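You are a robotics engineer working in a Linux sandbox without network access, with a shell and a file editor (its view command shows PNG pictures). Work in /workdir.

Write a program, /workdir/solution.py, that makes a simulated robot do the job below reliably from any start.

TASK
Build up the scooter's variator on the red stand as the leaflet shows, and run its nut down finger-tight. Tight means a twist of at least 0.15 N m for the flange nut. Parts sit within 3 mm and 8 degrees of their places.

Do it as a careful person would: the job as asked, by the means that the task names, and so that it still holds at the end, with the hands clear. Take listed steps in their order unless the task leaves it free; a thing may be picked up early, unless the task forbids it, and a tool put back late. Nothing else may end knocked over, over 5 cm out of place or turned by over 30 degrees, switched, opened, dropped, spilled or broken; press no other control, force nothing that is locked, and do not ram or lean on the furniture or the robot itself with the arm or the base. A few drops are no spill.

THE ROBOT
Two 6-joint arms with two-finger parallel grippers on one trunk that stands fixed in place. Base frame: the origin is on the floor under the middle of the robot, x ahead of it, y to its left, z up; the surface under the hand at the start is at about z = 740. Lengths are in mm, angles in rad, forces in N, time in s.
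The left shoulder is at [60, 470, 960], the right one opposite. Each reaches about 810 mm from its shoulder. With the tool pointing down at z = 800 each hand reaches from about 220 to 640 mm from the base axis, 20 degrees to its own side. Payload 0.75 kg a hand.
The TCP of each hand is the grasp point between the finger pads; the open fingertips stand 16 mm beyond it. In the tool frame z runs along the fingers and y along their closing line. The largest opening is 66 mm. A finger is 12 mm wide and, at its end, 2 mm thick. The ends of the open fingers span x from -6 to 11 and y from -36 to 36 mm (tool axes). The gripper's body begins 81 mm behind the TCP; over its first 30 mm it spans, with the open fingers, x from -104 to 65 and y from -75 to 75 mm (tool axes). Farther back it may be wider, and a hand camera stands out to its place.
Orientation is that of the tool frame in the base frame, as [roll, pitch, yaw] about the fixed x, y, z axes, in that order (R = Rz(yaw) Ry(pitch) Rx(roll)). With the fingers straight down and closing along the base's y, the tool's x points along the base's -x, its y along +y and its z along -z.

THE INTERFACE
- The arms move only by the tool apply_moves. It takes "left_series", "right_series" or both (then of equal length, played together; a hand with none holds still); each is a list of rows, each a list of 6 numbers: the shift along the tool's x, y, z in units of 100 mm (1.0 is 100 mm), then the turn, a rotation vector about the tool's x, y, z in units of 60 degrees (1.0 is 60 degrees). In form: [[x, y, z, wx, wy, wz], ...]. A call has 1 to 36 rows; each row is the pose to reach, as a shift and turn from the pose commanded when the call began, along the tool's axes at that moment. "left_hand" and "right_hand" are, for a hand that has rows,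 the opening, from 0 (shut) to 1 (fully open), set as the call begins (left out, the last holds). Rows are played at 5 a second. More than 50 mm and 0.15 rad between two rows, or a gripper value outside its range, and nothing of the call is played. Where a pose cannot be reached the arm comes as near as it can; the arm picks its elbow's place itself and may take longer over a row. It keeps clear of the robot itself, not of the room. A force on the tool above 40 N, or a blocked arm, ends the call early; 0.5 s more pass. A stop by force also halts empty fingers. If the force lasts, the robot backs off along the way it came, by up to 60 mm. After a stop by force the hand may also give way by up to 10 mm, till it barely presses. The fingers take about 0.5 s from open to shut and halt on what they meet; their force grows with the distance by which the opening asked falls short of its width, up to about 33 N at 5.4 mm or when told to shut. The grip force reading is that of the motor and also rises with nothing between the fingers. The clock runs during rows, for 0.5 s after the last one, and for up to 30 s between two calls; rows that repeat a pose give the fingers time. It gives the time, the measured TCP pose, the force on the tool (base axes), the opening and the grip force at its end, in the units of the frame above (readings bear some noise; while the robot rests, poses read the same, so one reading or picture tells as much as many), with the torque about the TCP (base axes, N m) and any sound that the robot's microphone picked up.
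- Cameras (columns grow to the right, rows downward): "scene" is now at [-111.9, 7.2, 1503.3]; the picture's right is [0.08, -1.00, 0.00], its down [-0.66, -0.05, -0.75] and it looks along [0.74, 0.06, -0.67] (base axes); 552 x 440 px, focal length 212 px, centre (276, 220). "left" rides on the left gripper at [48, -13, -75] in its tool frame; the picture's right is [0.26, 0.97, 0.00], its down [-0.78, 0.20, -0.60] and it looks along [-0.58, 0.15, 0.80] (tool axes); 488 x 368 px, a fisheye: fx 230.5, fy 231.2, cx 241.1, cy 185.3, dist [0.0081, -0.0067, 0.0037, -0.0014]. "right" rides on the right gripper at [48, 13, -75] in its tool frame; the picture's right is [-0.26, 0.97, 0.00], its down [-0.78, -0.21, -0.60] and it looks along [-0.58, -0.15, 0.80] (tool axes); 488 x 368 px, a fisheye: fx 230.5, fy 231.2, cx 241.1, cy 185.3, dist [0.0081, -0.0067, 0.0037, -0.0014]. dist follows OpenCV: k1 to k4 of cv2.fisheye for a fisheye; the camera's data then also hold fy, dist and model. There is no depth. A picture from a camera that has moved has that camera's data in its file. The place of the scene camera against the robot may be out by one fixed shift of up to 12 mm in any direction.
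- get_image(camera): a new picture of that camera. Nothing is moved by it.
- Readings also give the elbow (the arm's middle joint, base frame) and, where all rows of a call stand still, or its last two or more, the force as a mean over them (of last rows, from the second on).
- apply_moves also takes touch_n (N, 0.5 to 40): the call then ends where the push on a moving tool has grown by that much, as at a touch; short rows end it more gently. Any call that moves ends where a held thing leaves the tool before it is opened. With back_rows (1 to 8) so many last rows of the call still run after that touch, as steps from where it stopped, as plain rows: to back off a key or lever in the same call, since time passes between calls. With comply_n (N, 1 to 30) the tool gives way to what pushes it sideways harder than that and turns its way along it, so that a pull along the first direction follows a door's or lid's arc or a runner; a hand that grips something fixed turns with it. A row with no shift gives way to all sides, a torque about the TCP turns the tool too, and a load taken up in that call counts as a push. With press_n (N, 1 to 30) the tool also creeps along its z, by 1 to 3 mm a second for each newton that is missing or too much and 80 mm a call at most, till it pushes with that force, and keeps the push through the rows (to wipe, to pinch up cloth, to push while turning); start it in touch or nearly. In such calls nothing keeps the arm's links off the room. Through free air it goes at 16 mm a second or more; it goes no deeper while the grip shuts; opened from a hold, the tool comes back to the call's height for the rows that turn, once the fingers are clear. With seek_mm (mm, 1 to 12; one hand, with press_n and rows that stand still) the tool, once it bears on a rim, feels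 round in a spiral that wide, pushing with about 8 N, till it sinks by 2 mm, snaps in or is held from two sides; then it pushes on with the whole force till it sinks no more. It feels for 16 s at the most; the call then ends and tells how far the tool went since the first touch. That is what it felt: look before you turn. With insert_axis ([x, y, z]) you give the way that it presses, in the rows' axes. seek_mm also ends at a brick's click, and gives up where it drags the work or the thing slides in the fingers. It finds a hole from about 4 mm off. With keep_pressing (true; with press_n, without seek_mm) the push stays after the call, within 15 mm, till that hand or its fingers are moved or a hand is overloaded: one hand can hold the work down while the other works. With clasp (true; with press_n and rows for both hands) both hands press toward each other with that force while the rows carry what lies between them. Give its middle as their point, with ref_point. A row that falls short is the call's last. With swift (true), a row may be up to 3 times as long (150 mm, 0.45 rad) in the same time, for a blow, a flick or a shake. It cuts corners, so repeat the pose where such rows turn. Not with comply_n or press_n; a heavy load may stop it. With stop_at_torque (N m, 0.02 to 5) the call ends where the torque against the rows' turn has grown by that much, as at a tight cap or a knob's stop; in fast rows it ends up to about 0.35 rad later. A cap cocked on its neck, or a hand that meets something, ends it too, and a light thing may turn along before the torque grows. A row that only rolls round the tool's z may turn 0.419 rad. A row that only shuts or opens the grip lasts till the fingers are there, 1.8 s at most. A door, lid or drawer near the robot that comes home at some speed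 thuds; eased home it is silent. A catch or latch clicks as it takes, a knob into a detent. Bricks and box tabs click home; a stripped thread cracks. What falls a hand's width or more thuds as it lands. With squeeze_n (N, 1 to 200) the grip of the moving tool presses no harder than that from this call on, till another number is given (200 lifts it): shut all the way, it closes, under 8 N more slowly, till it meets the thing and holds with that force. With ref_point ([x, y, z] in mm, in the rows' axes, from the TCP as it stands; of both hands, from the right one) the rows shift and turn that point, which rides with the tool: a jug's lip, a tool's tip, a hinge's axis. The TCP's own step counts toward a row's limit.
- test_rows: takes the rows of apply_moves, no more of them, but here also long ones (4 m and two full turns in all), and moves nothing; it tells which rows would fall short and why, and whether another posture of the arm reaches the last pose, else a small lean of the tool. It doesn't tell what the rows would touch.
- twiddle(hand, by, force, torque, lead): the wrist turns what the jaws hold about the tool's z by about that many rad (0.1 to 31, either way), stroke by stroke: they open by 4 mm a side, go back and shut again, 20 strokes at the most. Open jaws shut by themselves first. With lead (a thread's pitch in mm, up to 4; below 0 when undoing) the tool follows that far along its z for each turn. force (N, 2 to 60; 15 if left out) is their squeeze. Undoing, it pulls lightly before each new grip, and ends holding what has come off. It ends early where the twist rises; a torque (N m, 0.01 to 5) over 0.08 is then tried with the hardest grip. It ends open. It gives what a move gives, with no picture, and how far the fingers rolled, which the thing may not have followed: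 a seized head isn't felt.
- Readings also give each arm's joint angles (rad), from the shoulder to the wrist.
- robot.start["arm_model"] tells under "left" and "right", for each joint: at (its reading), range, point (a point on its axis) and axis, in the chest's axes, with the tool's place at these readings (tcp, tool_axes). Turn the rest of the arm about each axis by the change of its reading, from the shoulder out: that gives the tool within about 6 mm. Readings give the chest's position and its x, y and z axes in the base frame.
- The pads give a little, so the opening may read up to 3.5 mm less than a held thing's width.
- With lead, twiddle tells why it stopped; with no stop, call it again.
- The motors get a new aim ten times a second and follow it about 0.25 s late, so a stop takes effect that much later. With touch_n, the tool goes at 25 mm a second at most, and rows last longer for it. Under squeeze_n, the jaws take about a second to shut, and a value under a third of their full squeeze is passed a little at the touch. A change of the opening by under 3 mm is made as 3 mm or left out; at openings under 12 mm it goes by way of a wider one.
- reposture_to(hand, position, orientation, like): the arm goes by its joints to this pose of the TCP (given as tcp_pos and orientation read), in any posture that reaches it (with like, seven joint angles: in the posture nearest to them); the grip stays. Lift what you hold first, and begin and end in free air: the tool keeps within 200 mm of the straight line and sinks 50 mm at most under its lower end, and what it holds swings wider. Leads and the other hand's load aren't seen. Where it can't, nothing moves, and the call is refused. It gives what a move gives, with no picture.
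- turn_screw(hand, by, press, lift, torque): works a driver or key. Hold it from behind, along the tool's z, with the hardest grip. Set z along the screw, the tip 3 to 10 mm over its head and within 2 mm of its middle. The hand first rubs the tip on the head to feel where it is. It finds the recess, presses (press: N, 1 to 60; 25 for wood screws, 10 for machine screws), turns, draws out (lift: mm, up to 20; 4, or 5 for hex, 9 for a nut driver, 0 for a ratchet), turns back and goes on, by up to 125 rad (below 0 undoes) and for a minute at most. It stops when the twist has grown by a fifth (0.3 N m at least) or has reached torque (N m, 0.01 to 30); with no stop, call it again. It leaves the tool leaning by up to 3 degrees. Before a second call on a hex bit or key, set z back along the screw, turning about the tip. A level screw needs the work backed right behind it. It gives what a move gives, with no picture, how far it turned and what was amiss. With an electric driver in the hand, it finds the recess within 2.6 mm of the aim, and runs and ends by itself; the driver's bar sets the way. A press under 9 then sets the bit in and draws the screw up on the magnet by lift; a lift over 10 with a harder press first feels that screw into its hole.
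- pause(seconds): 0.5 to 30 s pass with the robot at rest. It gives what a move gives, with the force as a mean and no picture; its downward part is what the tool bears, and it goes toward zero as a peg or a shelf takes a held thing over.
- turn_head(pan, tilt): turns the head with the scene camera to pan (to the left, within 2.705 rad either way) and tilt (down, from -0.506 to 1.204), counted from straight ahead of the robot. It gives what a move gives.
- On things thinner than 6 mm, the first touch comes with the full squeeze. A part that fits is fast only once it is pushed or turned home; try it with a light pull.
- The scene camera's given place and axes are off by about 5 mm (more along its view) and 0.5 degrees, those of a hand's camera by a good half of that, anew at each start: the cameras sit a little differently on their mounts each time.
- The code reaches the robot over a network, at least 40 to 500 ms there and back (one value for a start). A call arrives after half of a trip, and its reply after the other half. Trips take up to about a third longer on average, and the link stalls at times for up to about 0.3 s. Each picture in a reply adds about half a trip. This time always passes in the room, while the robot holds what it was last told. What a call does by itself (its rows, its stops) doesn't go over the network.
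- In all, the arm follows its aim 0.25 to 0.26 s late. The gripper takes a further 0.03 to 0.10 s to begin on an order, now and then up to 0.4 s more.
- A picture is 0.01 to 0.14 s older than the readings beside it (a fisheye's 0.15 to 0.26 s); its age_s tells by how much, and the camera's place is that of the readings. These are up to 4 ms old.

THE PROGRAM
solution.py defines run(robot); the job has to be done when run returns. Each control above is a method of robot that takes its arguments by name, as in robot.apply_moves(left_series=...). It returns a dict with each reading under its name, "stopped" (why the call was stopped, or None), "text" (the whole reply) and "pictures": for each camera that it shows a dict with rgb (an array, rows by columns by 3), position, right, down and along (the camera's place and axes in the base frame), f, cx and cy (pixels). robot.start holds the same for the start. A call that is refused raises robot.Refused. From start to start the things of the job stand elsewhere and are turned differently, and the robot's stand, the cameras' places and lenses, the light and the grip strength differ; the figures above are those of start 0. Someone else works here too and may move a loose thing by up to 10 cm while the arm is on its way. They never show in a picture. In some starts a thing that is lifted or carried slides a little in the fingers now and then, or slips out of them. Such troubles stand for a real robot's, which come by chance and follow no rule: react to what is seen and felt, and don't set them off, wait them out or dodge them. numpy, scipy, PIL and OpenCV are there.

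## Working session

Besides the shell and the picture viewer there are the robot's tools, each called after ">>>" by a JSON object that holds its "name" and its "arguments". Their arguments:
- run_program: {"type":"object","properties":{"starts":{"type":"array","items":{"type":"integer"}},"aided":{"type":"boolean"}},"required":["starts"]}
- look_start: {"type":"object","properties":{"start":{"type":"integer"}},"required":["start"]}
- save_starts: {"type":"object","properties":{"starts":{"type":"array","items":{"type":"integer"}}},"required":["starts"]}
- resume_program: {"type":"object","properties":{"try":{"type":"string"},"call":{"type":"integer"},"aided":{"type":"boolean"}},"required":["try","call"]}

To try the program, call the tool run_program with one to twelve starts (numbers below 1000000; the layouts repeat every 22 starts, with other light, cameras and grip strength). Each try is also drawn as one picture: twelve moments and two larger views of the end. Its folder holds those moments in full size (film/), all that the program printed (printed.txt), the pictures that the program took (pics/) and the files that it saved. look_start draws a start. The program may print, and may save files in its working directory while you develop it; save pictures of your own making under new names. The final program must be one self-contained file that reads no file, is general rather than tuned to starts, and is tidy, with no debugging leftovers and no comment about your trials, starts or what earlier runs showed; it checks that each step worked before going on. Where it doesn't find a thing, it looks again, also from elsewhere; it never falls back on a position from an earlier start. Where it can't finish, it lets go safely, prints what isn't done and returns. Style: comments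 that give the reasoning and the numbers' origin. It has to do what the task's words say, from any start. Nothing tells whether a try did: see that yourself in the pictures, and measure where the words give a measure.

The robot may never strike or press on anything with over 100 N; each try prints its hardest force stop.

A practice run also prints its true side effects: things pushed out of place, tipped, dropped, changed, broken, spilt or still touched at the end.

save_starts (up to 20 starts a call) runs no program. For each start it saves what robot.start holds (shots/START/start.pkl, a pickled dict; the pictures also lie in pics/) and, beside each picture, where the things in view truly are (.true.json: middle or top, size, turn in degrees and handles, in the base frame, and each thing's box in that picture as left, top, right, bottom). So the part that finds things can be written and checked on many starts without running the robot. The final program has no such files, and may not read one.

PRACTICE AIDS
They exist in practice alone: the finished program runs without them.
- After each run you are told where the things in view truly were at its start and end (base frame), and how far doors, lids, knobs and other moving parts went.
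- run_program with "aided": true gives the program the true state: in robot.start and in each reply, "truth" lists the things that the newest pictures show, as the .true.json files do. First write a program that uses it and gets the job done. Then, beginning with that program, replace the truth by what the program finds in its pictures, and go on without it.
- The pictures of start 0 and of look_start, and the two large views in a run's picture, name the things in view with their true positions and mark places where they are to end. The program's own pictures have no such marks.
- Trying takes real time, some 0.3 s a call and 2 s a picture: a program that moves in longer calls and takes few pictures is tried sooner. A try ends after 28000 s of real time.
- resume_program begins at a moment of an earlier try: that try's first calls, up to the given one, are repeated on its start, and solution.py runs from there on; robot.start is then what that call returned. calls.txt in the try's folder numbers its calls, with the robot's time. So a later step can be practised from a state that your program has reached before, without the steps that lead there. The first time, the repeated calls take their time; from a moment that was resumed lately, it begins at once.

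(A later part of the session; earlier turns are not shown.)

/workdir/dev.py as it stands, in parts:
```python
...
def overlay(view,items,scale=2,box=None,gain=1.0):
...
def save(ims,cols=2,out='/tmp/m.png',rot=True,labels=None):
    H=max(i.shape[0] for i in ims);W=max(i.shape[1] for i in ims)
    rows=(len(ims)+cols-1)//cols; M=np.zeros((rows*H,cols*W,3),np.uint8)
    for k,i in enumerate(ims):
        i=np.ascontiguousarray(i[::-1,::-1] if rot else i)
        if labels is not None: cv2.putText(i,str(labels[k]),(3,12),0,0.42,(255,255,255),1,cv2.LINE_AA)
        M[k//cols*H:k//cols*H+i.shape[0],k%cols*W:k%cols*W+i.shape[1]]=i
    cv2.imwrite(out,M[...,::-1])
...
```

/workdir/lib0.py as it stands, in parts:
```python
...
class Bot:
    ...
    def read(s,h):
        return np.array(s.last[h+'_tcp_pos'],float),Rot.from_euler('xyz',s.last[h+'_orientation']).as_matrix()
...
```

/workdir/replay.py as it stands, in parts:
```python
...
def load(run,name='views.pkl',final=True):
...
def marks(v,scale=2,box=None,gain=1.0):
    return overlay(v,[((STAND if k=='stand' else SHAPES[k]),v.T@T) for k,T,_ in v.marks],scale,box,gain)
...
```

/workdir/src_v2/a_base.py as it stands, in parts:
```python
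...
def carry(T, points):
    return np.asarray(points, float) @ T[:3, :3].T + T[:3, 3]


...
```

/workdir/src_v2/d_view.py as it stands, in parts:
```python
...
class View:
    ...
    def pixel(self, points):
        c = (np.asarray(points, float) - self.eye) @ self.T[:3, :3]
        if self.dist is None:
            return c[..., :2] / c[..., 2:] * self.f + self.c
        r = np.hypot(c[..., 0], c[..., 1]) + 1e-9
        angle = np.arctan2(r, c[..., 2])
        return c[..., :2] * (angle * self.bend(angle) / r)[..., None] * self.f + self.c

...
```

```bash
cd /workdir; cut -c1-200 runs/023_start90/printed.txt | sed -n 195,407p | grep -v "stand in" | head -170
```

```text
  seat roller 0.68 0.73 339 [-0.6 -34.4 41.4 | z -1.00 -0.01 -0.02 yaw -89.6] (0.7 0.4 0.6 | 1.1 0.4 -0.0)
  seat roller 0.70 0.76 317 [29.0 -17.3 41.5 | z 0.52 0.85 -0.06 yaw 149.8] (-0.2 0.5 -0.5 | 3.7 -0.2 -0.0)
a roller does not sit well
  examine 93 [('roller', '0.63', '[312.3 -14.0 783.5 | z -0.38 -0.93 -0.02 yaw -21.7]'), ('roller', '0.46', '[313.9 -13.1 781.3 | z 0.97 -0.25 -0.03 yaw 10.4]')]
  examine 94 [('roller', '0.63', '[313.4 -13.4 781.6 | z -0.39 -0.92 0.08 yaw -24.2]'), ('roller', '0.42', '[313.2 -13.5 782.5 | z 0.95 -0.29 -0.09 yaw -7.2]')]
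plan roller cost 22 ('left', 15, 'lean 7', 27, True)
  pre-grasp 95 0.62 (0.1 0.1 -0.2 | -1.1 0.5 -1.2)
  at grasp (0.5 0.8 0.3 | -0.0 0.1 -0.1)
  hold 96 w 14.3 0.62 0.66 70 (0.6 -0.1 -1.8 | 2.0 -0.1 -1.2)
  hold 97 w 14.3 0.63 0.66 69 (-1.0 0.3 2.2 | -0.9 -0.6 0.7)
  feel (0, 0) over (-0.0 -0.0 10.4 | 0.3 -0.1 -0.1) then (0.2 -0.1 1.5 | -0.1 0.1 0.1) top 7.0 [2.0, -4.6, 3.4]
  seat roller 0.74 0.78 161 [-29.3 17.3 41.2 | z -0.51 -0.86 0.07 yaw -30.7] (-0.4 0.2 -0.3 | -3.8 -0.7 0.0)
CHECKPOINT roller6 call 357 cpu 64
  seat roller 0.70 0.78 161 [28.3 16.7 42.1 | z -0.47 0.88 -0.03 yaw -151.6] (0.9 1.1 0.4 | 1.4 -1.6 0.0)
  seat roller 0.67 0.73 192 [0.5 33.6 42.3 | z -1.00 -0.01 -0.00 yaw -89.7] (0.1 1.3 -0.5 | 0.2 0.3 -0.0)
  seat roller 0.74 0.79 169 [-30.8 -17.0 41.5 | z 0.48 -0.88 -0.03 yaw 28.6] (-1.5 0.5 -0.7 | 1.5 -1.4 -0.0)
  seat roller 0.73 0.80 153 [-0.3 -34.5 41.3 | z -1.00 -0.03 -0.05 yaw -88.3] (0.8 0.3 0.3 | 2.8 1.7 -0.0)
  seat roller 0.65 0.71 168 [29.1 -16.6 42.1 | z 0.45 0.89 0.06 yaw 152.3] (-0.1 1.1 0.2 | -4.2 2.2 -0.0)
  seat roller 0.63 0.77 159 [-27.6 16.6 46.6 | z -0.53 -0.85 -0.00 yaw -31.7] (1.5 5.6 -0.6 | 0.0 -1.7 -0.0)
  seat roller 0.64 0.72 360 [27.4 16.4 44.0 | z -0.46 0.89 -0.02 yaw -152.8] (1.8 3.0 0.5 | 1.0 -2.8 -0.0)
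  seat roller 0.75 0.81 302 [0.6 33.7 42.1 | z -1.00 -0.00 0.00 yaw -89.8] (0.0 1.1 -0.6 | -0.2 0.2 -0.0)
  seat roller 0.73 0.80 342 [-30.9 -17.0 41.6 | z 0.48 -0.88 -0.03 yaw 28.7] (-1.5 0.6 -0.7 | 1.6 -1.3 0.0)
  seat roller 0.69 0.75 330 [-0.8 -34.5 41.3 | z -1.00 0.00 0.01 yaw -90.0] (0.8 0.3 0.8 | -0.3 -0.0 -0.0)
  seat roller 0.72 0.77 313 [29.0 -17.3 41.7 | z 0.50 0.87 -0.03 yaw 150.5] (-0.2 0.6 -0.5 | 1.6 0.4 -0.0)
  seat roller 0.60 0.68 333 [-29.0 17.3 42.0 | z -0.50 -0.87 -0.02 yaw -30.0] (-0.0 1.0 -0.5 | 1.1 -0.0 -0.0)
a roller does not sit well
  examine 104 [('roller', '0.67', '[370.1 -4.1 781.2 | z 0.57 -0.82 0.03 yaw 127.4]'), ('roller', '0.54', '[370.7 -5.7 781.6 | z -0.80 -0.60 -0.01 yaw 165.9]')]
  examine 105 [('roller', '0.68', '[370.3 -4.8 782.0 | z 0.61 -0.79 0.06 yaw 119.5]'), ('roller', '0.46', '[367.9 -7.0 787.6 | z 0.59 -0.81 0.03 yaw 115.6]')]
plan roller cost 16 ('right', 15, 'lean 6', 27, True)
  pre-grasp 106 0.47 (-0.4 -0.7 0.5 | 0.7 0.6 4.2)
  at grasp (0.8 0.6 0.2 | 0.0 0.4 -0.2)
  hold 107 w 14.3 0.69 0.79 46 (-1.2 -0.1 0.2 | -0.5 0.0 1.4)
  hold 108 w 14.3 0.61 0.68 49 (-0.6 -0.2 1.4 | -1.0 -0.1 0.3)
  feel (0, 0) over (0.0 0.0 11.8 | -0.1 -0.0 -0.1) then (0.6 0.4 1.7 | 0.1 -0.3 -0.1) top 7.0 [1.1, 1.2, 3.2]
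  seat roller 0.69 0.76 176 [28.0 15.5 43.8 | z 0.50 -0.86 0.05 yaw 30.1] (-1.7 2.8 0.6 | -3.0 0.1 0.0)
  seat roller 0.68 0.73 328 [28.8 15.8 41.3 | z 0.51 -0.86 0.02 yaw 30.5] (-0.8 0.3 0.7 | -1.2 0.5 0.0)
CHECKPOINT roller6 call 395 cpu 72
  seat roller 0.66 0.72 192 [0.5 33.7 42.2 | z -1.00 -0.00 -0.01 yaw -89.9] (0.0 1.2 -0.5 | 0.6 0.1 -0.0)
  seat roller 0.78 0.80 158 [-30.8 -17.0 41.8 | z 0.48 -0.88 -0.01 yaw 28.9] (-1.5 0.8 -0.7 | 0.8 -1.1 0.0)
  seat roller 0.72 0.79 147 [-0.5 -34.5 41.3 | z -1.00 -0.02 -0.03 yaw -88.9] (0.8 0.3 0.5 | 1.6 1.1 -0.0)
  seat roller 0.68 0.70 168 [28.5 -16.6 43.5 | z 0.45 0.89 0.04 yaw 153.0] (0.0 2.6 -0.1 | -2.9 2.9 -0.0)
  seat roller 0.60 0.72 144 [-27.6 16.6 47.2 | z -0.52 -0.85 -0.00 yaw -31.5] (1.5 6.2 -0.5 | 0.2 -1.5 -0.0)
  seat roller 0.67 0.76 171 [29.1 16.0 40.6 | z 0.49 -0.87 0.04 yaw 29.4] (-0.5 -0.4 0.7 | -2.5 -0.6 0.0)
  seat roller 0.71 0.79 309 [0.7 33.7 41.8 | z -1.00 -0.01 -0.00 yaw -89.3] (-0.0 0.8 -0.7 | 0.2 0.7 -0.0)
  seat roller 0.74 0.80 337 [-30.8 -17.0 41.6 | z 0.49 -0.87 -0.02 yaw 29.1] (-1.5 0.6 -0.7 | 1.3 -0.9 0.0)
  seat roller 0.71 0.76 337 [-0.6 -34.5 41.2 | z -1.00 -0.01 -0.01 yaw -89.5] (0.8 0.2 0.6 | 0.8 0.5 -0.0)
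  seat roller 0.71 0.76 311 [28.9 -17.2 42.2 | z 0.50 0.87 -0.02 yaw 150.6] (-0.2 1.1 -0.5 | 1.0 0.6 -0.0)
  seat roller 0.66 0.74 338 [-28.7 17.6 42.9 | z -0.54 -0.84 -0.04 yaw -33.0] (0.1 1.9 -0.8 | 2.1 -3.0 -0.0)
  seat roller 0.67 0.73 353 [27.7 15.4 44.1 | z 0.50 -0.87 0.04 yaw 29.7] (-2.0 3.1 0.5 | -2.3 -0.3 0.0)
a roller does not sit well
  examine 117 [('roller', '0.71', '[367.7 -7.4 788.1 | z 0.66 -0.75 0.00 yaw 136.0]'), ('roller', '0.63', '[370.3 -4.6 781.4 | z 0.60 -0.80 0.02 yaw 132.0]')]
  examine 118 [('roller', '0.69', '[370.7 -5.7 782.1 | z 0.60 -0.80 0.09 yaw 36.9]'), ('roller', '0.47', '[370.1 -5.2 781.0 | z -0.91 -0.42 -0.03 yaw -170.7]')]
plan roller cost 22 ('right', 15, 'lean 7', 27, True)
  pre-grasp 119 0.64 (-0.9 -1.2 0.4 | -1.0 -0.7 -0.9)
  at grasp (0.1 1.0 -0.7 | -0.0 0.0 -0.1)
  hold 120 w 14.3 0.55 0.62 55 (-1.9 0.3 -1.9 | 1.5 -1.7 -0.8)
  hold 121 w 13.9 0.73 0.82 48 (-0.7 -0.3 1.8 | -0.2 -3.9 0.1)
  feel (0, 0) over (-0.5 -0.7 9.7 | -0.3 0.0 0.1) then (0.2 -0.1 1.1 | -0.3 0.0 0.1) top 7.0 [-4.7, -6.8, 3.0]
  seat roller 0.70 0.75 164 [29.6 17.4 41.4 | z 0.53 -0.85 0.02 yaw 31.9] (0.7 0.4 -0.3 | -1.3 1.9 -0.0)
CHECKPOINT roller6 call 428 cpu 79
  seat roller 0.75 0.82 184 [0.6 33.7 42.1 | z -1.00 0.01 -0.00 yaw -90.4] (0.0 1.1 -0.6 | 0.2 -0.4 -0.0)
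  seat roller 0.78 0.82 158 [-30.8 -17.0 41.7 | z 0.49 -0.87 -0.01 yaw 29.1] (-1.5 0.7 -0.6 | 0.4 -0.9 0.0)
  seat roller 0.72 0.77 154 [-0.3 -34.3 41.8 | z -1.00 -0.02 -0.06 yaw -88.8] (0.6 0.8 0.3 | 3.6 1.2 -0.0)
  seat roller 0.75 0.82 160 [28.9 -16.5 43.1 | z 0.48 0.87 0.09 yaw 149.8] (-0.1 2.1 0.2 | -5.0 -0.2 0.0)
  seat roller 0.69 0.77 151 [-28.8 17.9 42.3 | z -0.55 -0.83 -0.06 yaw -33.2] (-0.2 1.3 -1.1 | 3.6 -3.2 0.0)
  seat roller 0.71 0.76 167 [29.7 17.6 41.0 | z 0.51 -0.86 -0.02 yaw 30.7] (0.8 0.0 -0.4 | 1.4 0.7 -0.0)
  examine 126 [('plate', '0.86', '[546.5 -309.9 761.9 | z 0.02 -0.11 0.99 yaw 40.4]'), ('plate', '0.69', '[546.5 -309.9 762.0 | z 0.02 -0.11 0.99 yaw 100.6]')]
  examine 127 [('plate', '0.89', '[546.5 -310.0 761.7 | z 0.02 -0.11 0.99 yaw 40.4]'), ('plate', '0.71', '[546.5 -310.1 761.7 | z 0.02 -0.11 0.99 yaw 100.6]')]
plan plate cost 4 ('right', 30, 'lean 6', 42, True)
  pre-grasp 128 0.87 (0.0 0.1 0.2 | -0.1 0.1 0.1)
  at grasp (0.8 -0.0 -0.1 | -0.0 0.1 0.0)
  hold 129 w 29.8 0.90 0.91 322 (0.7 -0.0 -0.1 | 0.8 -0.1 -0.6)
  hold 130 w 29.8 0.88 0.90 322 (0.0 -0.0 0.0 | -0.1 0.0 -0.0)
  feel (0, 0) over (-0.4 0.1 34.6 | -0.0 0.0 0.1) then (1.1 -1.3 22.5 | -0.1 0.1 -0.3) top 30.5 [2.8, 2.4, 1.4]
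  hold 131 w 29.8 0.80 0.85 322 (-0.1 0.0 0.0 | -0.0 -0.3 0.1)
  down (0.6 -0.8 2.0 | 0.0 0.0 -0.1) [1.0, -1.3, 7.1]
  seat plate 0.86 0.93 754 [-0.5 -0.4 60.2 | z -0.00 -0.00 1.00 yaw -0.1] (-0.5 -0.4 1.2 | 0.3 -0.2 -0.1)
CHECKPOINT plate1 call 461 cpu 82
  examine 134 [('slide', '0.86', '[445.5 148.0 758.1 | z -0.01 0.01 1.00 yaw -56.5]'), ('slide', '0.43', '[445.3 147.9 759.0 | z -0.86 -0.50 -0.05 yaw -59.8]')]
plan slide cost 13 ('left', 20, 'lean 6', 32, True)
  pre-grasp 135 0.88 (-0.1 0.1 0.8 | -0.6 0.1 -0.1)
  at grasp (0.3 -0.7 1.2 | 0.1 0.1 -0.3)
  hold 136 w 19.5 0.91 0.95 98 (0.7 0.3 -0.0 | -0.4 -0.2 -0.7)
  hold 137 w 19.5 0.60 0.66 84 (-0.8 0.3 1.6 | -1.2 1.3 0.1)
  feel (0, 0) over (-0.4 -0.5 13.6 | 0.2 0.3 -0.0) then (0.5 -0.3 3.4 | -0.0 -0.1 0.0) top 9.0 [2.9, -3.0, 4.6]
   press 6 (0.4 -0.3 -7.3 | -0.1 -0.1 0.0) [0.9, -0.4, 11.0]
  coaxed [ 0.9 -0.6 -3.9]
   press 10 (0.0 -0.0 -0.3 | 0.0 -0.0 0.0) [-0.7, 2.1, 12.8]
  down (0.9 -0.6 -4.2 | -0.1 -0.2 0.1) [-0.7, 2.1, 12.8]
  seat slide 0.74 0.83 223 [49.0 -0.5 57.5 | z -0.01 0.00 1.00 yaw -0.3] (-1.0 -0.5 0.2 | -0.3 -0.5 -0.3)
CHECKPOINT slide1 call 488 cpu 83
  examine 140 [('slide', '0.87', '[500.4 243.7 758.9 | z -0.02 0.01 1.00 yaw -5.7]'), ('slide', '0.43', '[500.5 244.1 758.5 | z 0.10 0.99 -0.03 yaw -5.8]')]
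plan slide cost 10 ('left', 20, 'lean 1', 32, True)
  pre-grasp 141 0.75 (-0.4 -1.2 0.1 | 0.8 1.7 0.4)
  at grasp (0.1 0.8 -0.8 | 0.0 -0.2 -0.1)
  hold 142 w 19.5 0.69 0.78 108 (-0.8 0.3 -1.1 | -0.7 -0.6 -0.9)
  hold 143 w 19.5 0.83 0.88 114 (0.7 -0.1 0.8 | 0.2 -0.1 0.8)
  feel (0, 0) over (-0.3 0.2 11.8 | -0.0 0.1 -0.0) then (-0.0 0.0 1.4 | -0.1 -0.0 -0.1) top 9.0 [2.3, -2.9, 3.3]
   press 10 (0.8 -1.5 -5.8 | -0.5 -0.4 0.3) [-0.9, 2.2, 10.9]
  down (0.8 -1.5 -4.4 | -0.6 -0.4 0.2) [-0.9, 2.2, 10.9]
  seat slide 0.69 0.82 219 [-24.8 42.1 56.7 | z -0.02 -0.02 1.00 yaw 119.7] (-1.1 0.4 -0.6 | -1.6 -0.6 -0.3)
CHECKPOINT slide2 call 510 cpu 85
  examine 146 [('slide', '0.79', '[563.7 171.6 758.3 | z -0.01 -0.00 1.00 yaw 15.5]'), ('slide', '0.41', '[563.4 171.1 758.4 | z 0.36 -0.93 0.00 yaw 21.0]')]
plan slide cost 19 ('left', 20, 'lean 11', 32, True)
  pre-grasp 147 0.78 (-0.3 0.9 0.2 | 1.3 -0.3 1.2)
  at grasp (-0.3 -0.5 1.0 | 0.1 -0.1 -0.0)
  hold 148 w 19.5 0.72 0.84 91 (-0.7 0.4 0.9 | 0.1 -0.1 -0.2)
  hold 149 w 19.5 0.65 0.70 92 (1.1 -0.2 0.9 | -0.4 -0.3 -0.2)
  feel (0, 0) over (0.8 -0.2 14.6 | -0.1 0.1 0.1) then (0.0 -0.3 0.7 | -0.1 -0.1 0.2) top 9.0 [1.8, -3.2, 4.6]
   press 10 (0.1 -0.5 -4.5 | -0.2 -0.2 0.1) [-1.4, 2.3, 12.5]
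  down (0.1 -0.8 -3.8 | -0.3 -0.3 0.2) [-1.4, 2.3, 12.5]
  seat slide 0.63 0.72 196 [-25.6 -44.9 57.7 | z 0.06 0.09 0.99 yaw -120.5] (1.7 0.3 0.4 | -0.2 -6.1 -0.5)
CHECKPOINT slide3 call 535 cpu 86
  seat slide 0.77 0.92 184 [50.0 -0.1 57.5 | z -0.03 0.01 1.00 yaw -0.5] (-0.0 -0.1 0.2 | -0.5 -1.7 -0.5)
  seat slide 0.51 0.85 178 [-24.7 42.7 58.1 | z 0.03 0.01 1.00 yaw 120.0] (-0.7 0.1 0.8 | 1.7 -0.5 -0.0)
  seat slide 0.72 0.87 107 [-25.2 -43.8 57.0 | z 0.03 -0.02 1.00 yaw -119.8] (0.5 0.1 -0.3 | -2.2 0.0 0.2)
  examine 154 [('roller', '0.56', '[655.9 -232.9 753.5 | z 0.68 0.03 0.74 yaw -178.4]'), ('nut', '0.54', '[657.8 -231.7 751.4 | z 0.48 -0.00 0.88 yaw 143.2]')]
  examine 155 [('nut', '0.55', '[657.4 -231.8 751.0 | z 0.51 -0.00 0.86 yaw 141.8]'), ('roller', '0.51', '[655.6 -233.3 753.7 | z 0.67 0.05 0.74 yaw -177.6]')]
plan nut cost inf None
  examine 156 [('nut', '0.57', '[655.8 -232.2 753.0 | z 0.48 -0.01 0.88 yaw 141.9]'), ('roller', '0.54', '[656.0 -232.8 753.3 | z 0.68 0.03 0.73 yaw -179.3]')]
  examine 157 [('nut', '0.57', '[657.6 -231.7 751.2 | z 0.48 -0.01 0.88 yaw 142.6]'), ('roller', '0.56', '[657.4 -233.1 751.9 | z 0.64 0.11 0.76 yaw 178.7]')]
  examine 158 [('nut', '0.56', '[657.8 -231.7 751.2 | z 0.48 -0.01 0.88 yaw 142.1]'), ('roller', '0.49', '[658.4 -230.8 748.4 | z 0.49 0.01 0.87 yaw -175.2]')]
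plan nut cost 235 ('right', 19, 'lean 36', 31, False)
  pre-grasp 159 0.64 (-0.9 -0.5 0.7 | 0.2 0.8 0.5)
  at grasp (-0.1 -0.8 -0.4 | 0.0 0.1 -0.2)
the nut is not in the fingers as planned
  examine 160 [('nut', '0.57', '[657.3 -231.9 752.4 | z 0.47 -0.00 0.88 yaw 143.8]'), ('roller', '0.50', '[657.2 -231.8 752.4 | z 0.67 0.01 0.74 yaw 176.0]')]
  examine 161 [('nut', '0.58', '[658.2 -231.7 750.9 | z 0.48 -0.01 0.88 yaw 143.5]'), ('roller', '0.53', '[656.7 -232.6 753.0 | z 0.61 0.10 0.79 yaw -177.9]')]
plan nut cost 114 ('right', 19, 'lean 32', 31, False)
  pre-grasp 162 0.73 (-1.0 -1.0 1.1 | -0.0 -0.9 0.3)
  at grasp (-0.1 -0.2 0.2 | -0.1 -0.2 -0.0)
  hold 163 w 18.3 0.70 0.73 113 (2.5 -0.1 1.1 | -0.8 2.6 0.5)
  hold 164 w 18.3 0.83 0.87 116 (0.3 0.1 -0.8 | 1.1 -0.3 -0.2)
   press 2 (0.6 0.7 -3.1 | 0.3 -0.2 -0.1) [-5.6, -2.1, 10.4]
  laid [337.3 -270.5 750.4 | z 0.10 0.18 0.98 yaw 179.1] foot 741.5 lean 41
   arrived (2.9 1.2 7.0 | 1.0 -1.2 0.0)
  examine 165 [('nut', '0.82', '[339.0 -269.8 747.3 | z -0.03 -0.01 1.00 yaw -0.7]'), ('roller', '0.45', '[338.7 -270.8 749.7 | z -0.68 -0.73 0.01 yaw 71.5]')]
plan nut cost 2 ('right', 19, 'lean 2', 31, True)
  pre-grasp 166 0.81 (-0.2 -0.4 0.5 | 0.0 0.1 -0.6)
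  at grasp (0.6 1.0 0.5 | -0.2 0.2 -0.3)
  hold 167 w 18.3 0.70 0.86 111 (-0.8 0.1 -0.5 | -0.5 -0.0 -1.5)
  hold 168 w 18.3 0.76 0.86 111 (0.1 0.1 -0.3 | -0.4 -0.3 -0.2)
  feel (0, 0) over (-0.6 -0.3 20.7 | -0.2 -0.1 -0.3) then (0.9 -0.9 9.9 | -0.1 -0.2 -0.4) top 17.5 [-2.6, -4.4, 6.6]
  nut 0.67 [0.3 0.5 80.8 | z 0.00 0.01 1.00 yaw 71.3]
  stroke q5 2.87 w 18.3 [0.07, -0.28, 0.09] False
  nut 0.75 [0.3 0.5 79.9 | z -0.00 0.01 1.00 yaw 69.5]
  stroke q5 2.87 w 18.3 [-0.34, 0.08, 0.05] False
  nut 0.75 [0.4 0.5 79.1 | z -0.00 0.01 1.00 yaw 69.0]
  stroke q5 2.87 w 18.3 [-0.34, 0.25, 0.03] False
  nut 0.76 [0.3 0.3 77.7 | z -0.00 0.01 1.00 yaw 69.1]
  stroke q5 2.87 w 18.3 [0.09, 0.04, 0.03] False
  nut 0.72 [0.2 0.4 76.6 | z 0.00 0.01 1.00 yaw 69.8]
  stroke q5 2.88 w 18.3 [0.04, 0.17, 0.01] False
  nut 0.71 [0.2 0.4 75.2 | z 0.00 0.00 1.00 yaw 69.8]
  stroke q5 2.87 w 18.3 [0.13, -0.25, 0.1] False
  nut 0.41 [-0.3 -0.5 81.2 | z 0.01 0.01 1.00 yaw 68.9]
right arm stopped: stopped in row 9 (right hand): the torque grew by the amount asked; the commanded pose is now the measured one
  stroke q5 1.19 w 18.3 [0.05, -0.14, -0.05] True
  nut 0.81 [0.0 -0.4 73.7 | z -0.01 -0.01 1.00 yaw -109.3]
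right arm stopped: stopped in row 16 (right hand): the torque grew by the amount asked; the commanded pose is now the measured one
  stroke q5 -0.86 w 18.3 [-0.26, 0.01, -0.12] True
  nut 0.72 [0.0 -0.2 73.6 | z 0.00 -0.01 1.00 yaw -75.9]
right arm stopped: stopped in row 4 (right hand): the torque grew by the amount asked; the commanded pose is now the measured one
  stroke q5 -1.89 w 18.3 [-0.26, 0.0, -0.1] True
  nut 0.61 [0.5 -0.2 73.8 | z -0.00 0.00 1.00 yaw -15.5]
the variator is built and its nut is tight
```

View /workdir/runs/023_start101/film.png

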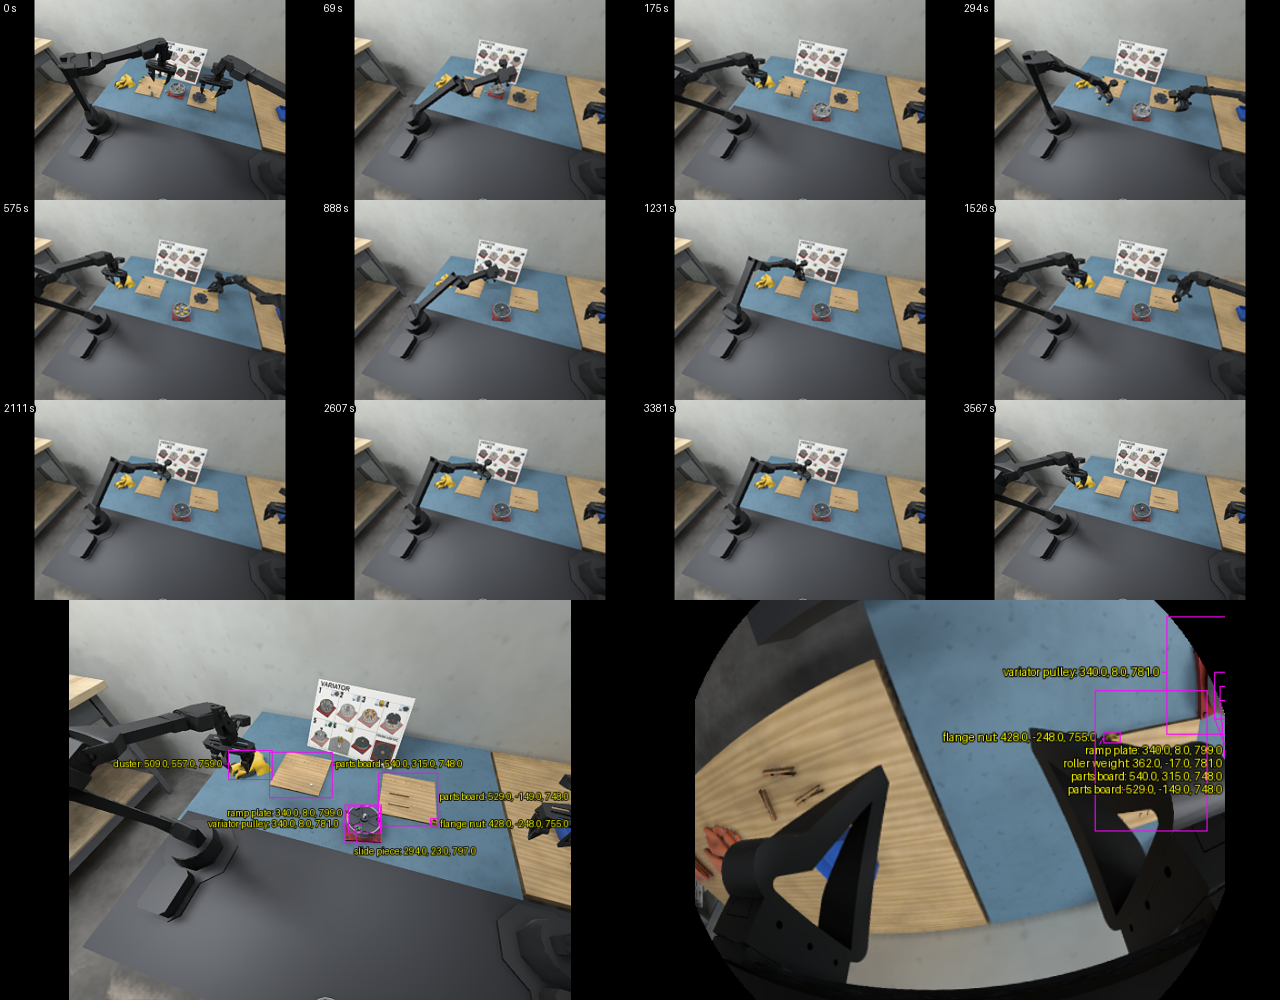

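```bash
cd /workdir; cat t22.py; cat tab.py; cat replay.py; python3 tab.py 13; grep -n "leaflet\|goal\|drag\|plan slide" runs/023_start101/printed.txt | head -30
```

```text
exec(open('/workdir/replay.py').read())
import tab
def bench_of(s):
    b=Bench(); T=tab.things(s)
    for t in T:
        n=t['name']
        if n=='parts board':
            c=carry(pose(t['centre'])@rz(t['yaw']*DEG),[(-110,-110,0),(110,-110,0),(110,110,0),(-110,110,0)])[:,:2]
            cv2.fillPoly(b.heights,[np.round((c-GRID[0,0])/CELL)[:,::-1].astype(np.int32)],BOARD)
        elif n=='duster':
            cv2.fillPoly(b.heights,[np.round((np.array(t['corners'])[:,:2]-GRID[0,0])/CELL)[:,::-1].astype(np.int32)],CLOTH)
        elif n=='variator pulley': b.stand=shift(*t['centre'][:2],TABLE)@rz(t['yaw']*DEG)
        elif 'size' in t:
            k={'steel boss':'boss','ramp plate':'plate','roller weight':'roller','slide piece':'slide','flange nut':'nut'}.get(n)
            if not k: continue
            R=rz(t['yaw']*DEG)
            h=t['foot_top_z'][1]-t['foot_top_z'][0]
            if k=='roller': R=R@(np.eye(4) if h<17 else rx(PI/2))
            elif k=='slide' and abs(t['tilt']-90)<25: R=R@(rx(PI/2) if h>16 else ry(PI/2*(1 if t['yaw']%2 else -1)))
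            else: R=R@rx(t['tilt']*DEG)
            b.parts.append(Part(COLOUR[k],levelled(k,pose(t['centre'])@R),k))
    return b
class A(Arm):
    def __init__(s,h): s.hand=h; s.side=1 if h=='left' else -1; s.offset=np.zeros(6); s.flange=np.zeros(2)
if __name__=='__main__':
  for s in map(int,sys.argv[1:]):
    w=Fitter.__new__(Fitter); w.bench=b=bench_of(s); w.arms=[A(h) for h in HANDS]; w.planner=P=Planner(b,w.arms)
    t0=time.time(); goal=w.working_place(); arm,T=w.stud_grasp(goal)
    print('==',s,'goal',goal,'room %.0f'%w.slide_room(goal,[]),arm and (arm.hand,round(lean(T))),'block',[p.kind for p in b.parts if w.slide_room(goal,[p.solid],False)<6],'%.1fs'%(time.time()-t0))
    b.stand=shift(*(goal-b.stand[:2,3]))@b.stand
    import io,contextlib
    for k in 'boss','roller','plate','slide','nut':
        for p in [p for p in b.parts if p.kind==k]:
            log=[]; t0=time.time()
            for _ in range(5):
                f=io.StringIO()
                with contextlib.redirect_stdout(f): plan=P.plan(p)
                if plan is None: log.append('NONE at %s'%P6(p.T)); break
                arm,g,o,direct=plan; log.append('%s%s/%d'%(arm.hand[0],f.getvalue().split()[3],lean(p.T@g.T)))
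                if direct: b.fitted.append((k,P.seating(arm,k,g,b.solids(p))[1])); break
                T=P.laying(arm,p,g,P.spots(arm,p),b.solids(p))[1]
                ups=[unit(u) for u,_ in RESTS[k]]+([-UP,unit(T[2,:3]*[1,1,0])] if SYMMETRY[k]==0 else [])
                up=max(ups,key=lambda u:u@T[2,:3]); R=upright(T[:3,:3]@up)@pose(R=T[:3,:3])
                p.T=levelled(k,shift(T[0,3],T[1,3],TABLE+foot(SHAPES[k],R))@R); p.laid+=1
            b.parts.remove(p); print(' ',k,' '.join(log),'%.0fs'%(time.time()-t0),end=';')
    print()
import json,glob,sys
def things(s):
    out=[]
    for c in ('scene','left','right'):
        T=json.load(open(f'shots/{s}/pics/000_{c}.true.json'))['things']
        for t in T:
            t={k:v for k,v in t.items() if k!='box'}
            if t not in out: out.append(t)
    return out
if __name__=='__main__':
  for s in map(int,sys.argv[1:]):
    T=things(s)
    print('---',s)
    d={}
    for t in T:
        if 'size' not in t: print('   ??',t); continue
        d.setdefault(t['name'],[]).append('(%d,%d,%d y%d t%d)'%(*t['centre'],t['yaw'],t['tilt']))
    for k,v in d.items(): print('  ',k[:6],len(v),' '.join(v))
exec(open('/workdir/dev.py').read())
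class FakeArm:
    def __init__(s,hand): s.hand=hand; s.mat=None; s.side=1 if hand=='left' else -1
    at=Arm.at
def load(run,name='views.pkl',final=True):
    D=pickle.load(open(f'/workdir/runs/{run}/{name}','rb'))
    arms={h:FakeArm(h) for h in HANDS}; V=[]
    _VIEWS.clear()
    for d in D:
        a=arms[d['hand']]; a.offset=d['offset'].copy(); a.flange=d.get('flange',np.zeros(2)); a.mount=d['mount']; a.told_mount=d['told']; a.width=d['width']
        a.held=(SHAPES[d['held'][0]],d['held'][1]) if d['held'] else None
        v=HandView(d['pic'],a,d['read']); v.marks=d['marks']; v.T0=d['T']; v.truth=d.get('truth'); v.call=d.get('call'); V.append(v)
    return arms,V
def show_masks(c):
    im=(c.view.rgb*0.5).astype(np.uint8)
    for k,col in ('yellow',(255,255,0)),('green',(0,255,0)),('grey',(255,255,255)),('red',(255,0,0)): im[c.masks[k]]=col
    return im
def marks(v,scale=2,box=None,gain=1.0):
    return overlay(v,[((STAND if k=='stand' else SHAPES[k]),v.T@T) for k,T,_ in v.marks],scale,box,gain)
def gallery(V,idx=None,r=55,scale=3,cols=6,out='/tmp/m.png',plain=False,gain=1.0,skip=('stand',)):
    ims=[];lab=[]
    for v in V:
        if idx is not None and v.index not in idx: continue
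        m=[x for x in v.marks if x[0] not in skip]
        if not m: continue
        c=v.pixel((v.T@m[0][1])[:3,3])
        if plain: ims.append(overlay(v,[],scale,(c,r),gain)); lab.append(v.index)
        ims.append(marks(v,scale,(c,r),gain)); lab.append('%d %s'%(v.index,m[0][2]))
    if out: save(ims,cols=cols,labels=lab,out=out)
    return ims,lab
--- 13
   variat 1 (538,78,781 y-94 t0)
   steel  1 (438,270,768 y-26 t0)
   ramp p 1 (520,-111,763 y168 t0)
   roller 5 (607,-250,759 y23 t7) (598,209,759 y128 t0) (609,-142,759 y-93 t3) (518,171,747 y-6 t90) (545,-213,759 y127 t7)
   slide  3 (637,188,746 y-91 t90) (619,416,758 y-168 t0) (513,319,758 y106 t0)
   flange 1 (424,-227,755 y-156 t0)
   parts  2 (540,315,748 y-90 t0) (534,-139,748 y-93 t0)
25:leaflet 677.2747076979741 [-92.  361.2]
32:goal [335.  18.] blocking []
33:drag left [335.  18.] lean 15
35:  drag behind [-5.5 -6.6 -0. ] [29.4, -9.5, -3.5] (-8.7 2.0 0.3 | 0.4 -1.1 2.2)
36:  drag behind [-7.  -7.1 -0. ] [27.8, -5.3, -3.0] (-40.6 -8.3 0.1 | 0.9 -1.3 2.9)
37:  drag behind [-1.1  0.4  0. ] [20.9, -1.7, -4.7] (-79.8 -26.5 -0.5 | 0.9 -1.2 2.5)
38:  drag behind [-4.3 -0.   0. ] [23.9, -3.5, -3.9] (-109.9 -36.8 -0.7 | 0.9 -1.2 2.8)
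39:  drag behind [-0.9  0.7  0. ] [20.2, -0.9, -3.2] (-146.6 -48.3 -0.9 | 1.0 -1.0 2.9)
40:  drag behind [2.4 4.  0. ] [20.1, -3.4, -3.3] (-183.2 -62.3 -1.4 | 0.9 -1.0 2.6)
41:  drag behind [2.5 3.3 0. ] [19.9, -5.2, -4.8] (-201.1 -67.3 -1.4 | 0.6 -1.2 2.4)
176:plan slide cost 3 ('left', 20, 'lean 0', 32, True)
191:plan slide cost 16 ('left', 20, 'lean 0', 32, True)
209:plan slide cost inf None
212:plan slide cost inf None
215:plan slide cost inf None
218:plan slide cost inf None
221:plan slide cost inf None
224:plan slide cost inf None
227:plan slide cost inf None
230:plan slide cost inf None
233:plan slide cost inf None
236:plan slide cost inf None
239:plan slide cost inf None
242:plan slide cost inf None
245:plan slide cost inf None
248:plan slide cost inf None
251:plan slide cost inf None
254:plan slide cost inf None
261:plan slide cost inf None
264:plan slide cost inf None
```

```bash
cd /workdir; cat dev.py; sed -n 205,212p runs/023_start101/printed.txt | cut -c1-250; cat > t36.py <<'EOF'
exec(open('/workdir/replay.py').read())
arms,V=load('023_start101')
import re
idx=[int(m) for m in re.findall(r'examine (\d+) \[\(.slide',open('runs/023_start101/printed.txt').read())]
print(idx[:10])
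save([overlay(V[i],[],2) for i in idx[2:4]],cols=2)
EOF
python3 t36.py
```

```text
import glob,pickle,json,sys,time
for f in sorted(glob.glob('/workdir/src/*.py')): exec(compile(open(f).read(),f,'exec'))
exec(open('/workdir/devhook.py').read())
np.set_printoptions(suppress=True,linewidth=200,precision=2)
def camT(p):
    u,_,v=np.linalg.svd(np.c_[p['right'],p['down'],p['along']]); return pose(p['position'],u@v)
def overlay(view,items,scale=2,box=None,gain=1.0):
    im=cv2.resize(np.clip(view.rgb*gain,0,255).astype(np.uint8),None,fx=scale,fy=scale,interpolation=cv2.INTER_CUBIC)
    for k,(shape,T) in enumerate(items):
        pts,_=view.edges(shape,T)
        for uv in (view.pixel(carry(T,pts))+0.5)*scale-0.5:
            cv2.circle(im,(int(uv[0]*16),int(uv[1]*16)),10,[(255,0,255),(255,0,0),(0,0,255),(0,255,255)][k%4],-1,cv2.LINE_AA,4)
    if box is not None:
        c,r=box; c=(np.array(c)*scale).astype(int); r=int(r*scale)
        im=cv2.copyMakeBorder(im,2*r,2*r,2*r,2*r,0); c=np.clip(c,-r,[im.shape[1]-3*r-2*r+r,im.shape[0]-3*r-2*r+r])+2*r; im=im[c[1]-r:c[1]+r,c[0]-r:c[0]+r]
    return im
def save(ims,cols=2,out='/tmp/m.png',rot=True,labels=None):
    H=max(i.shape[0] for i in ims);W=max(i.shape[1] for i in ims)
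    rows=(len(ims)+cols-1)//cols; M=np.zeros((rows*H,cols*W,3),np.uint8)
    for k,i in enumerate(ims):
        i=np.ascontiguousarray(i[::-1,::-1] if rot else i)
        if labels is not None: cv2.putText(i,str(labels[k]),(3,12),0,0.42,(255,255,255),1,cv2.LINE_AA)
        M[k//cols*H:k//cols*H+i.shape[0],k%cols*W:k%cols*W+i.shape[1]]=i
    cv2.imwrite(out,M[...,::-1])
def refine(make,params,obs,free,spans=(4,3,2,2,1.5),prior=None,psig=2.0):
    """obs: list of [views, T]; params dict -> jointly refined with the poses. make(params, spacing-frozen)"""
    names=list(free); p0=dict(params)
    prior=spread(20,10) if prior is None else prior
    T0=[o[1].copy() for o in obs]
    for span in spans:
        sh=make(params); alt=[]
        for n in names:
            for eps in (0.01,-0.01):
                q=dict(params); q[n]+=eps; s2=make(q)
                if len(s2.points)==len(sh.points): break
            alt.append((s2,eps))
        N=len(names)+6*len(obs); Js=[];rs=[];ws=[]
        for k,(views,T) in enumerate(obs):
          for v in views:
            eye=carry(inv(T),v.eye); allp,allt=sh.edges(eye); pts,tan=v.edges(sh,T)
            if len(pts)==0: continue
            idx=np.argmin(np.linalg.norm(allp[None]-pts[:,None],axis=2)+np.linalg.norm(allt[None]-tan[:,None],axis=2),1)
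            w=carry(T,pts); uv,nr=v.across(w,tan@T[:3,:3].T); off,cl=v.find_edges(uv,nr,span)
            push=np.stack([((v.pixel(w+0.1*e)-uv)*nr).sum(1)/0.1 for e in np.eye(3)],1)
            J=np.zeros((len(pts),N)); J[:,len(names)+6*k:len(names)+6*k+6]=np.c_[push,np.cross(w-T[:3,3],push)]
            for j,(s2,eps) in enumerate(alt):
                e2=s2.edges(eye)[0]
                if len(e2)==len(allp): J[:,j]=(((e2[idx]-pts)/eps@T[:3,:3].T)*push).sum(1)
            Js.append(J);rs.append(off);ws.append(cl)
        J,r,cl=map(np.concatenate,(Js,rs,ws)); P=np.zeros((N,N)); g=np.zeros(N)
        for j,n in enumerate(names): P[j,j]=psig**-2; g[j]=p0[n]-params[n]
        for k,o in enumerate(obs): s=slice(len(names)+6*k,len(names)+6*k+6); P[s,s]=prior[k] if isinstance(prior,list) else prior; g[s]=gap(T0[k],o[1])
        d=np.zeros(N)
        for _ in range(5):
            w=cl/(1+((r-J@d)/(0.2*span+0.1))**2)**2/0.49; H=J.T@(J*w[:,None])+P; d=np.linalg.solve(H,J.T@(w*r)+P@g)
        params=dict(params)
        for j,n in enumerate(names): params[n]+=d[j]
        for k,o in enumerate(obs): o[1]=nudge(o[1],d[len(names)+6*k:len(names)+6*k+6])
    sd=np.sqrt(np.diag(np.linalg.inv(H)))
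    print(', '.join('%s=%.2f(%.2f)'%(n,params[n],sd[j]) for j,n in enumerate(names)),'agree %.2f'%((cl*(abs(r-J@d)<0.8)).mean()))
    return params
  seat slide 0.68 0.79 406 [-24.1 42.8 56.8 | z -0.02 -0.01 1.00 yaw 120.0] (-0.9 -0.6 -0.5 | -1.3 0.0 0.0)
CHECKPOINT slide2 call 355 cpu 61
  examine 100 [('slide', '0.59', '[634.1 190.7 744.5 | z -0.00 -1.00 -0.01 yaw -143.3]'), ('slide', '0.48', '[633.7 190.7 745.1 | z -0.05 -1.00 0.02 yaw -54.2]')]
  examine 101 [('slide', '0.65', '[632.6 191.6 745.9 | z -0.01 -1.00 -0.02 yaw -79.1]'), ('slide', '0.55', '[632.8 191.5 745.8 | z -0.01 -1.00 -0.01 yaw 21.6]')]
plan slide cost inf None
  examine 102 [('slide', '0.65', '[634.6 190.5 744.6 | z -0.01 -1.00 -0.00 yaw -171.1]'), ('slide', '0.54', '[634.6 190.5 744.6 | z -0.01 -1.00 -0.00 yaw 13.3]')]
  examine 103 [('slide', '0.68', '[633.1 191.2 745.7 | z -0.03 -1.00 0.01 yaw 81.7]'), ('slide', '0.56', '[633.4 191.1 745.6 | z -0.03 -1.00 0.01 yaw -101.5]')]
plan slide cost inf None
[85, 91, 92, 100, 101, 102, 103, 104, 105, 106]
```

View /tmp/m.png

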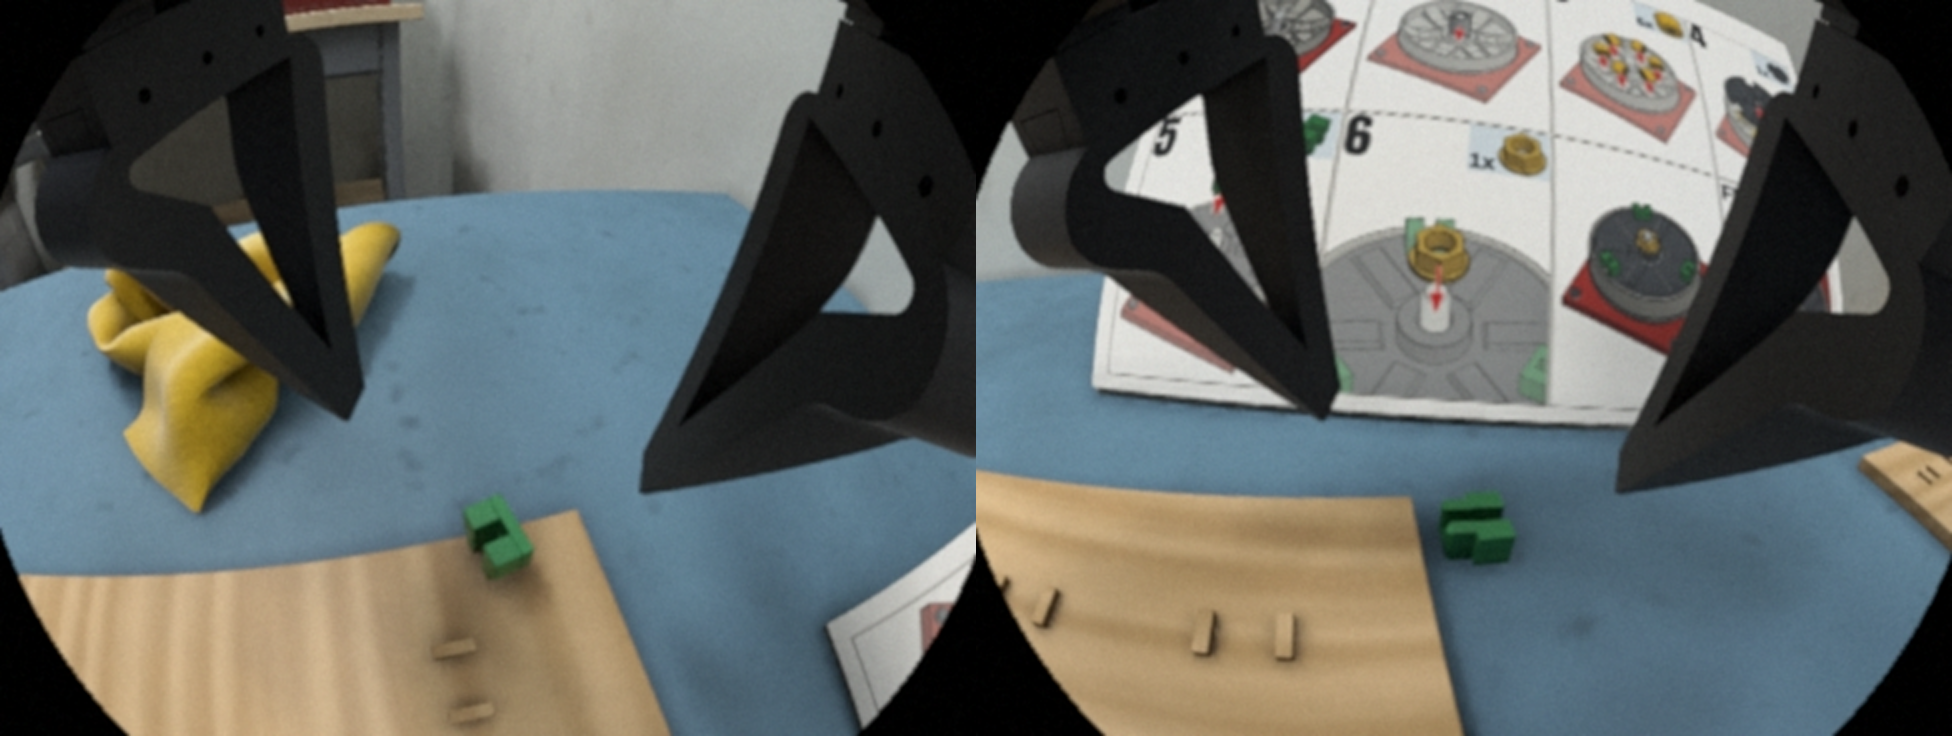

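```bash
cd /workdir; cat > t36.py <<'EOF'
exec(open('/workdir/replay.py').read())
arms,V=load('023_start90')
ims=[];lab=[]
for i in (61,62,63,64,100,101,102,103,113,114,115,116):
    v=V[i]; m=[x for x in v.marks if x[0]=='roller']
    st=[x for x in v.marks if x[0]=='stand'][0]
    c=v.pixel(carry(v.T@st[1],(0,0,41)))
    v.marks=m[:6] if i>99 else m[:1]
    ims.append(marks(v,2.4,(c,100))); lab.append(i)
save(ims,cols=4,labels=lab)
for i in (62,101,114):
    print([(t['centre']) for t in V[i].truth['things'] if t['name'].startswith('roller')] if isinstance(V[i].truth,dict) else [(t['centre']) for t in V[i].truth if t['name'].startswith('roller')])
EOF
python3 t36.py; grep -n "stand in 10[0-3] \|stand in 11[3-6] " runs/023_start90/printed.txt
```

```text
[[341.0, 9.0, 781.0], [317.0, -46.0, 781.0], [314.0, -13.0, 781.0], [371.0, -3.0, 781.0], [667.0, -333.0, 747.0]]
[[341.0, 9.0, 781.0], [317.0, -46.0, 781.0], [314.0, -11.0, 781.0], [371.0, -3.0, 781.0], [376.0, -37.0, 781.0], [350.0, -58.0, 781.0]]
[[341.0, 9.0, 781.0], [317.0, -46.0, 781.0], [314.0, -11.0, 781.0], [371.0, -4.0, 781.0], [376.0, -37.0, 781.0], [350.0, -58.0, 781.0]]
211:  stand in 100 right 0.91 596 (-0.0 -0.2 0.2 | 0.1 -0.1 -0.1)
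212:  stand in 101 right 0.91 572 (-0.6 -0.0 0.2 | 0.1 0.0 -0.1)
219:  stand in 102 right 0.87 568 (0.2 -0.4 0.0 | 0.0 -0.2 -0.0)
220:  stand in 103 right 0.89 606 (-0.6 0.1 0.1 | -0.0 0.0 -0.0)
244:  stand in 113 right 0.90 609 (0.3 0.3 0.1 | 0.1 -0.0 -0.0)
245:  stand in 114 right 0.91 587 (-0.3 0.4 0.3 | 0.1 0.0 -0.0)
252:  stand in 115 right 0.88 595 (0.0 -0.4 0.2 | 0.0 -0.0 -0.0)
253:  stand in 116 right 0.89 607 (-0.3 -0.2 0.2 | -0.1 0.1 -0.0)
```

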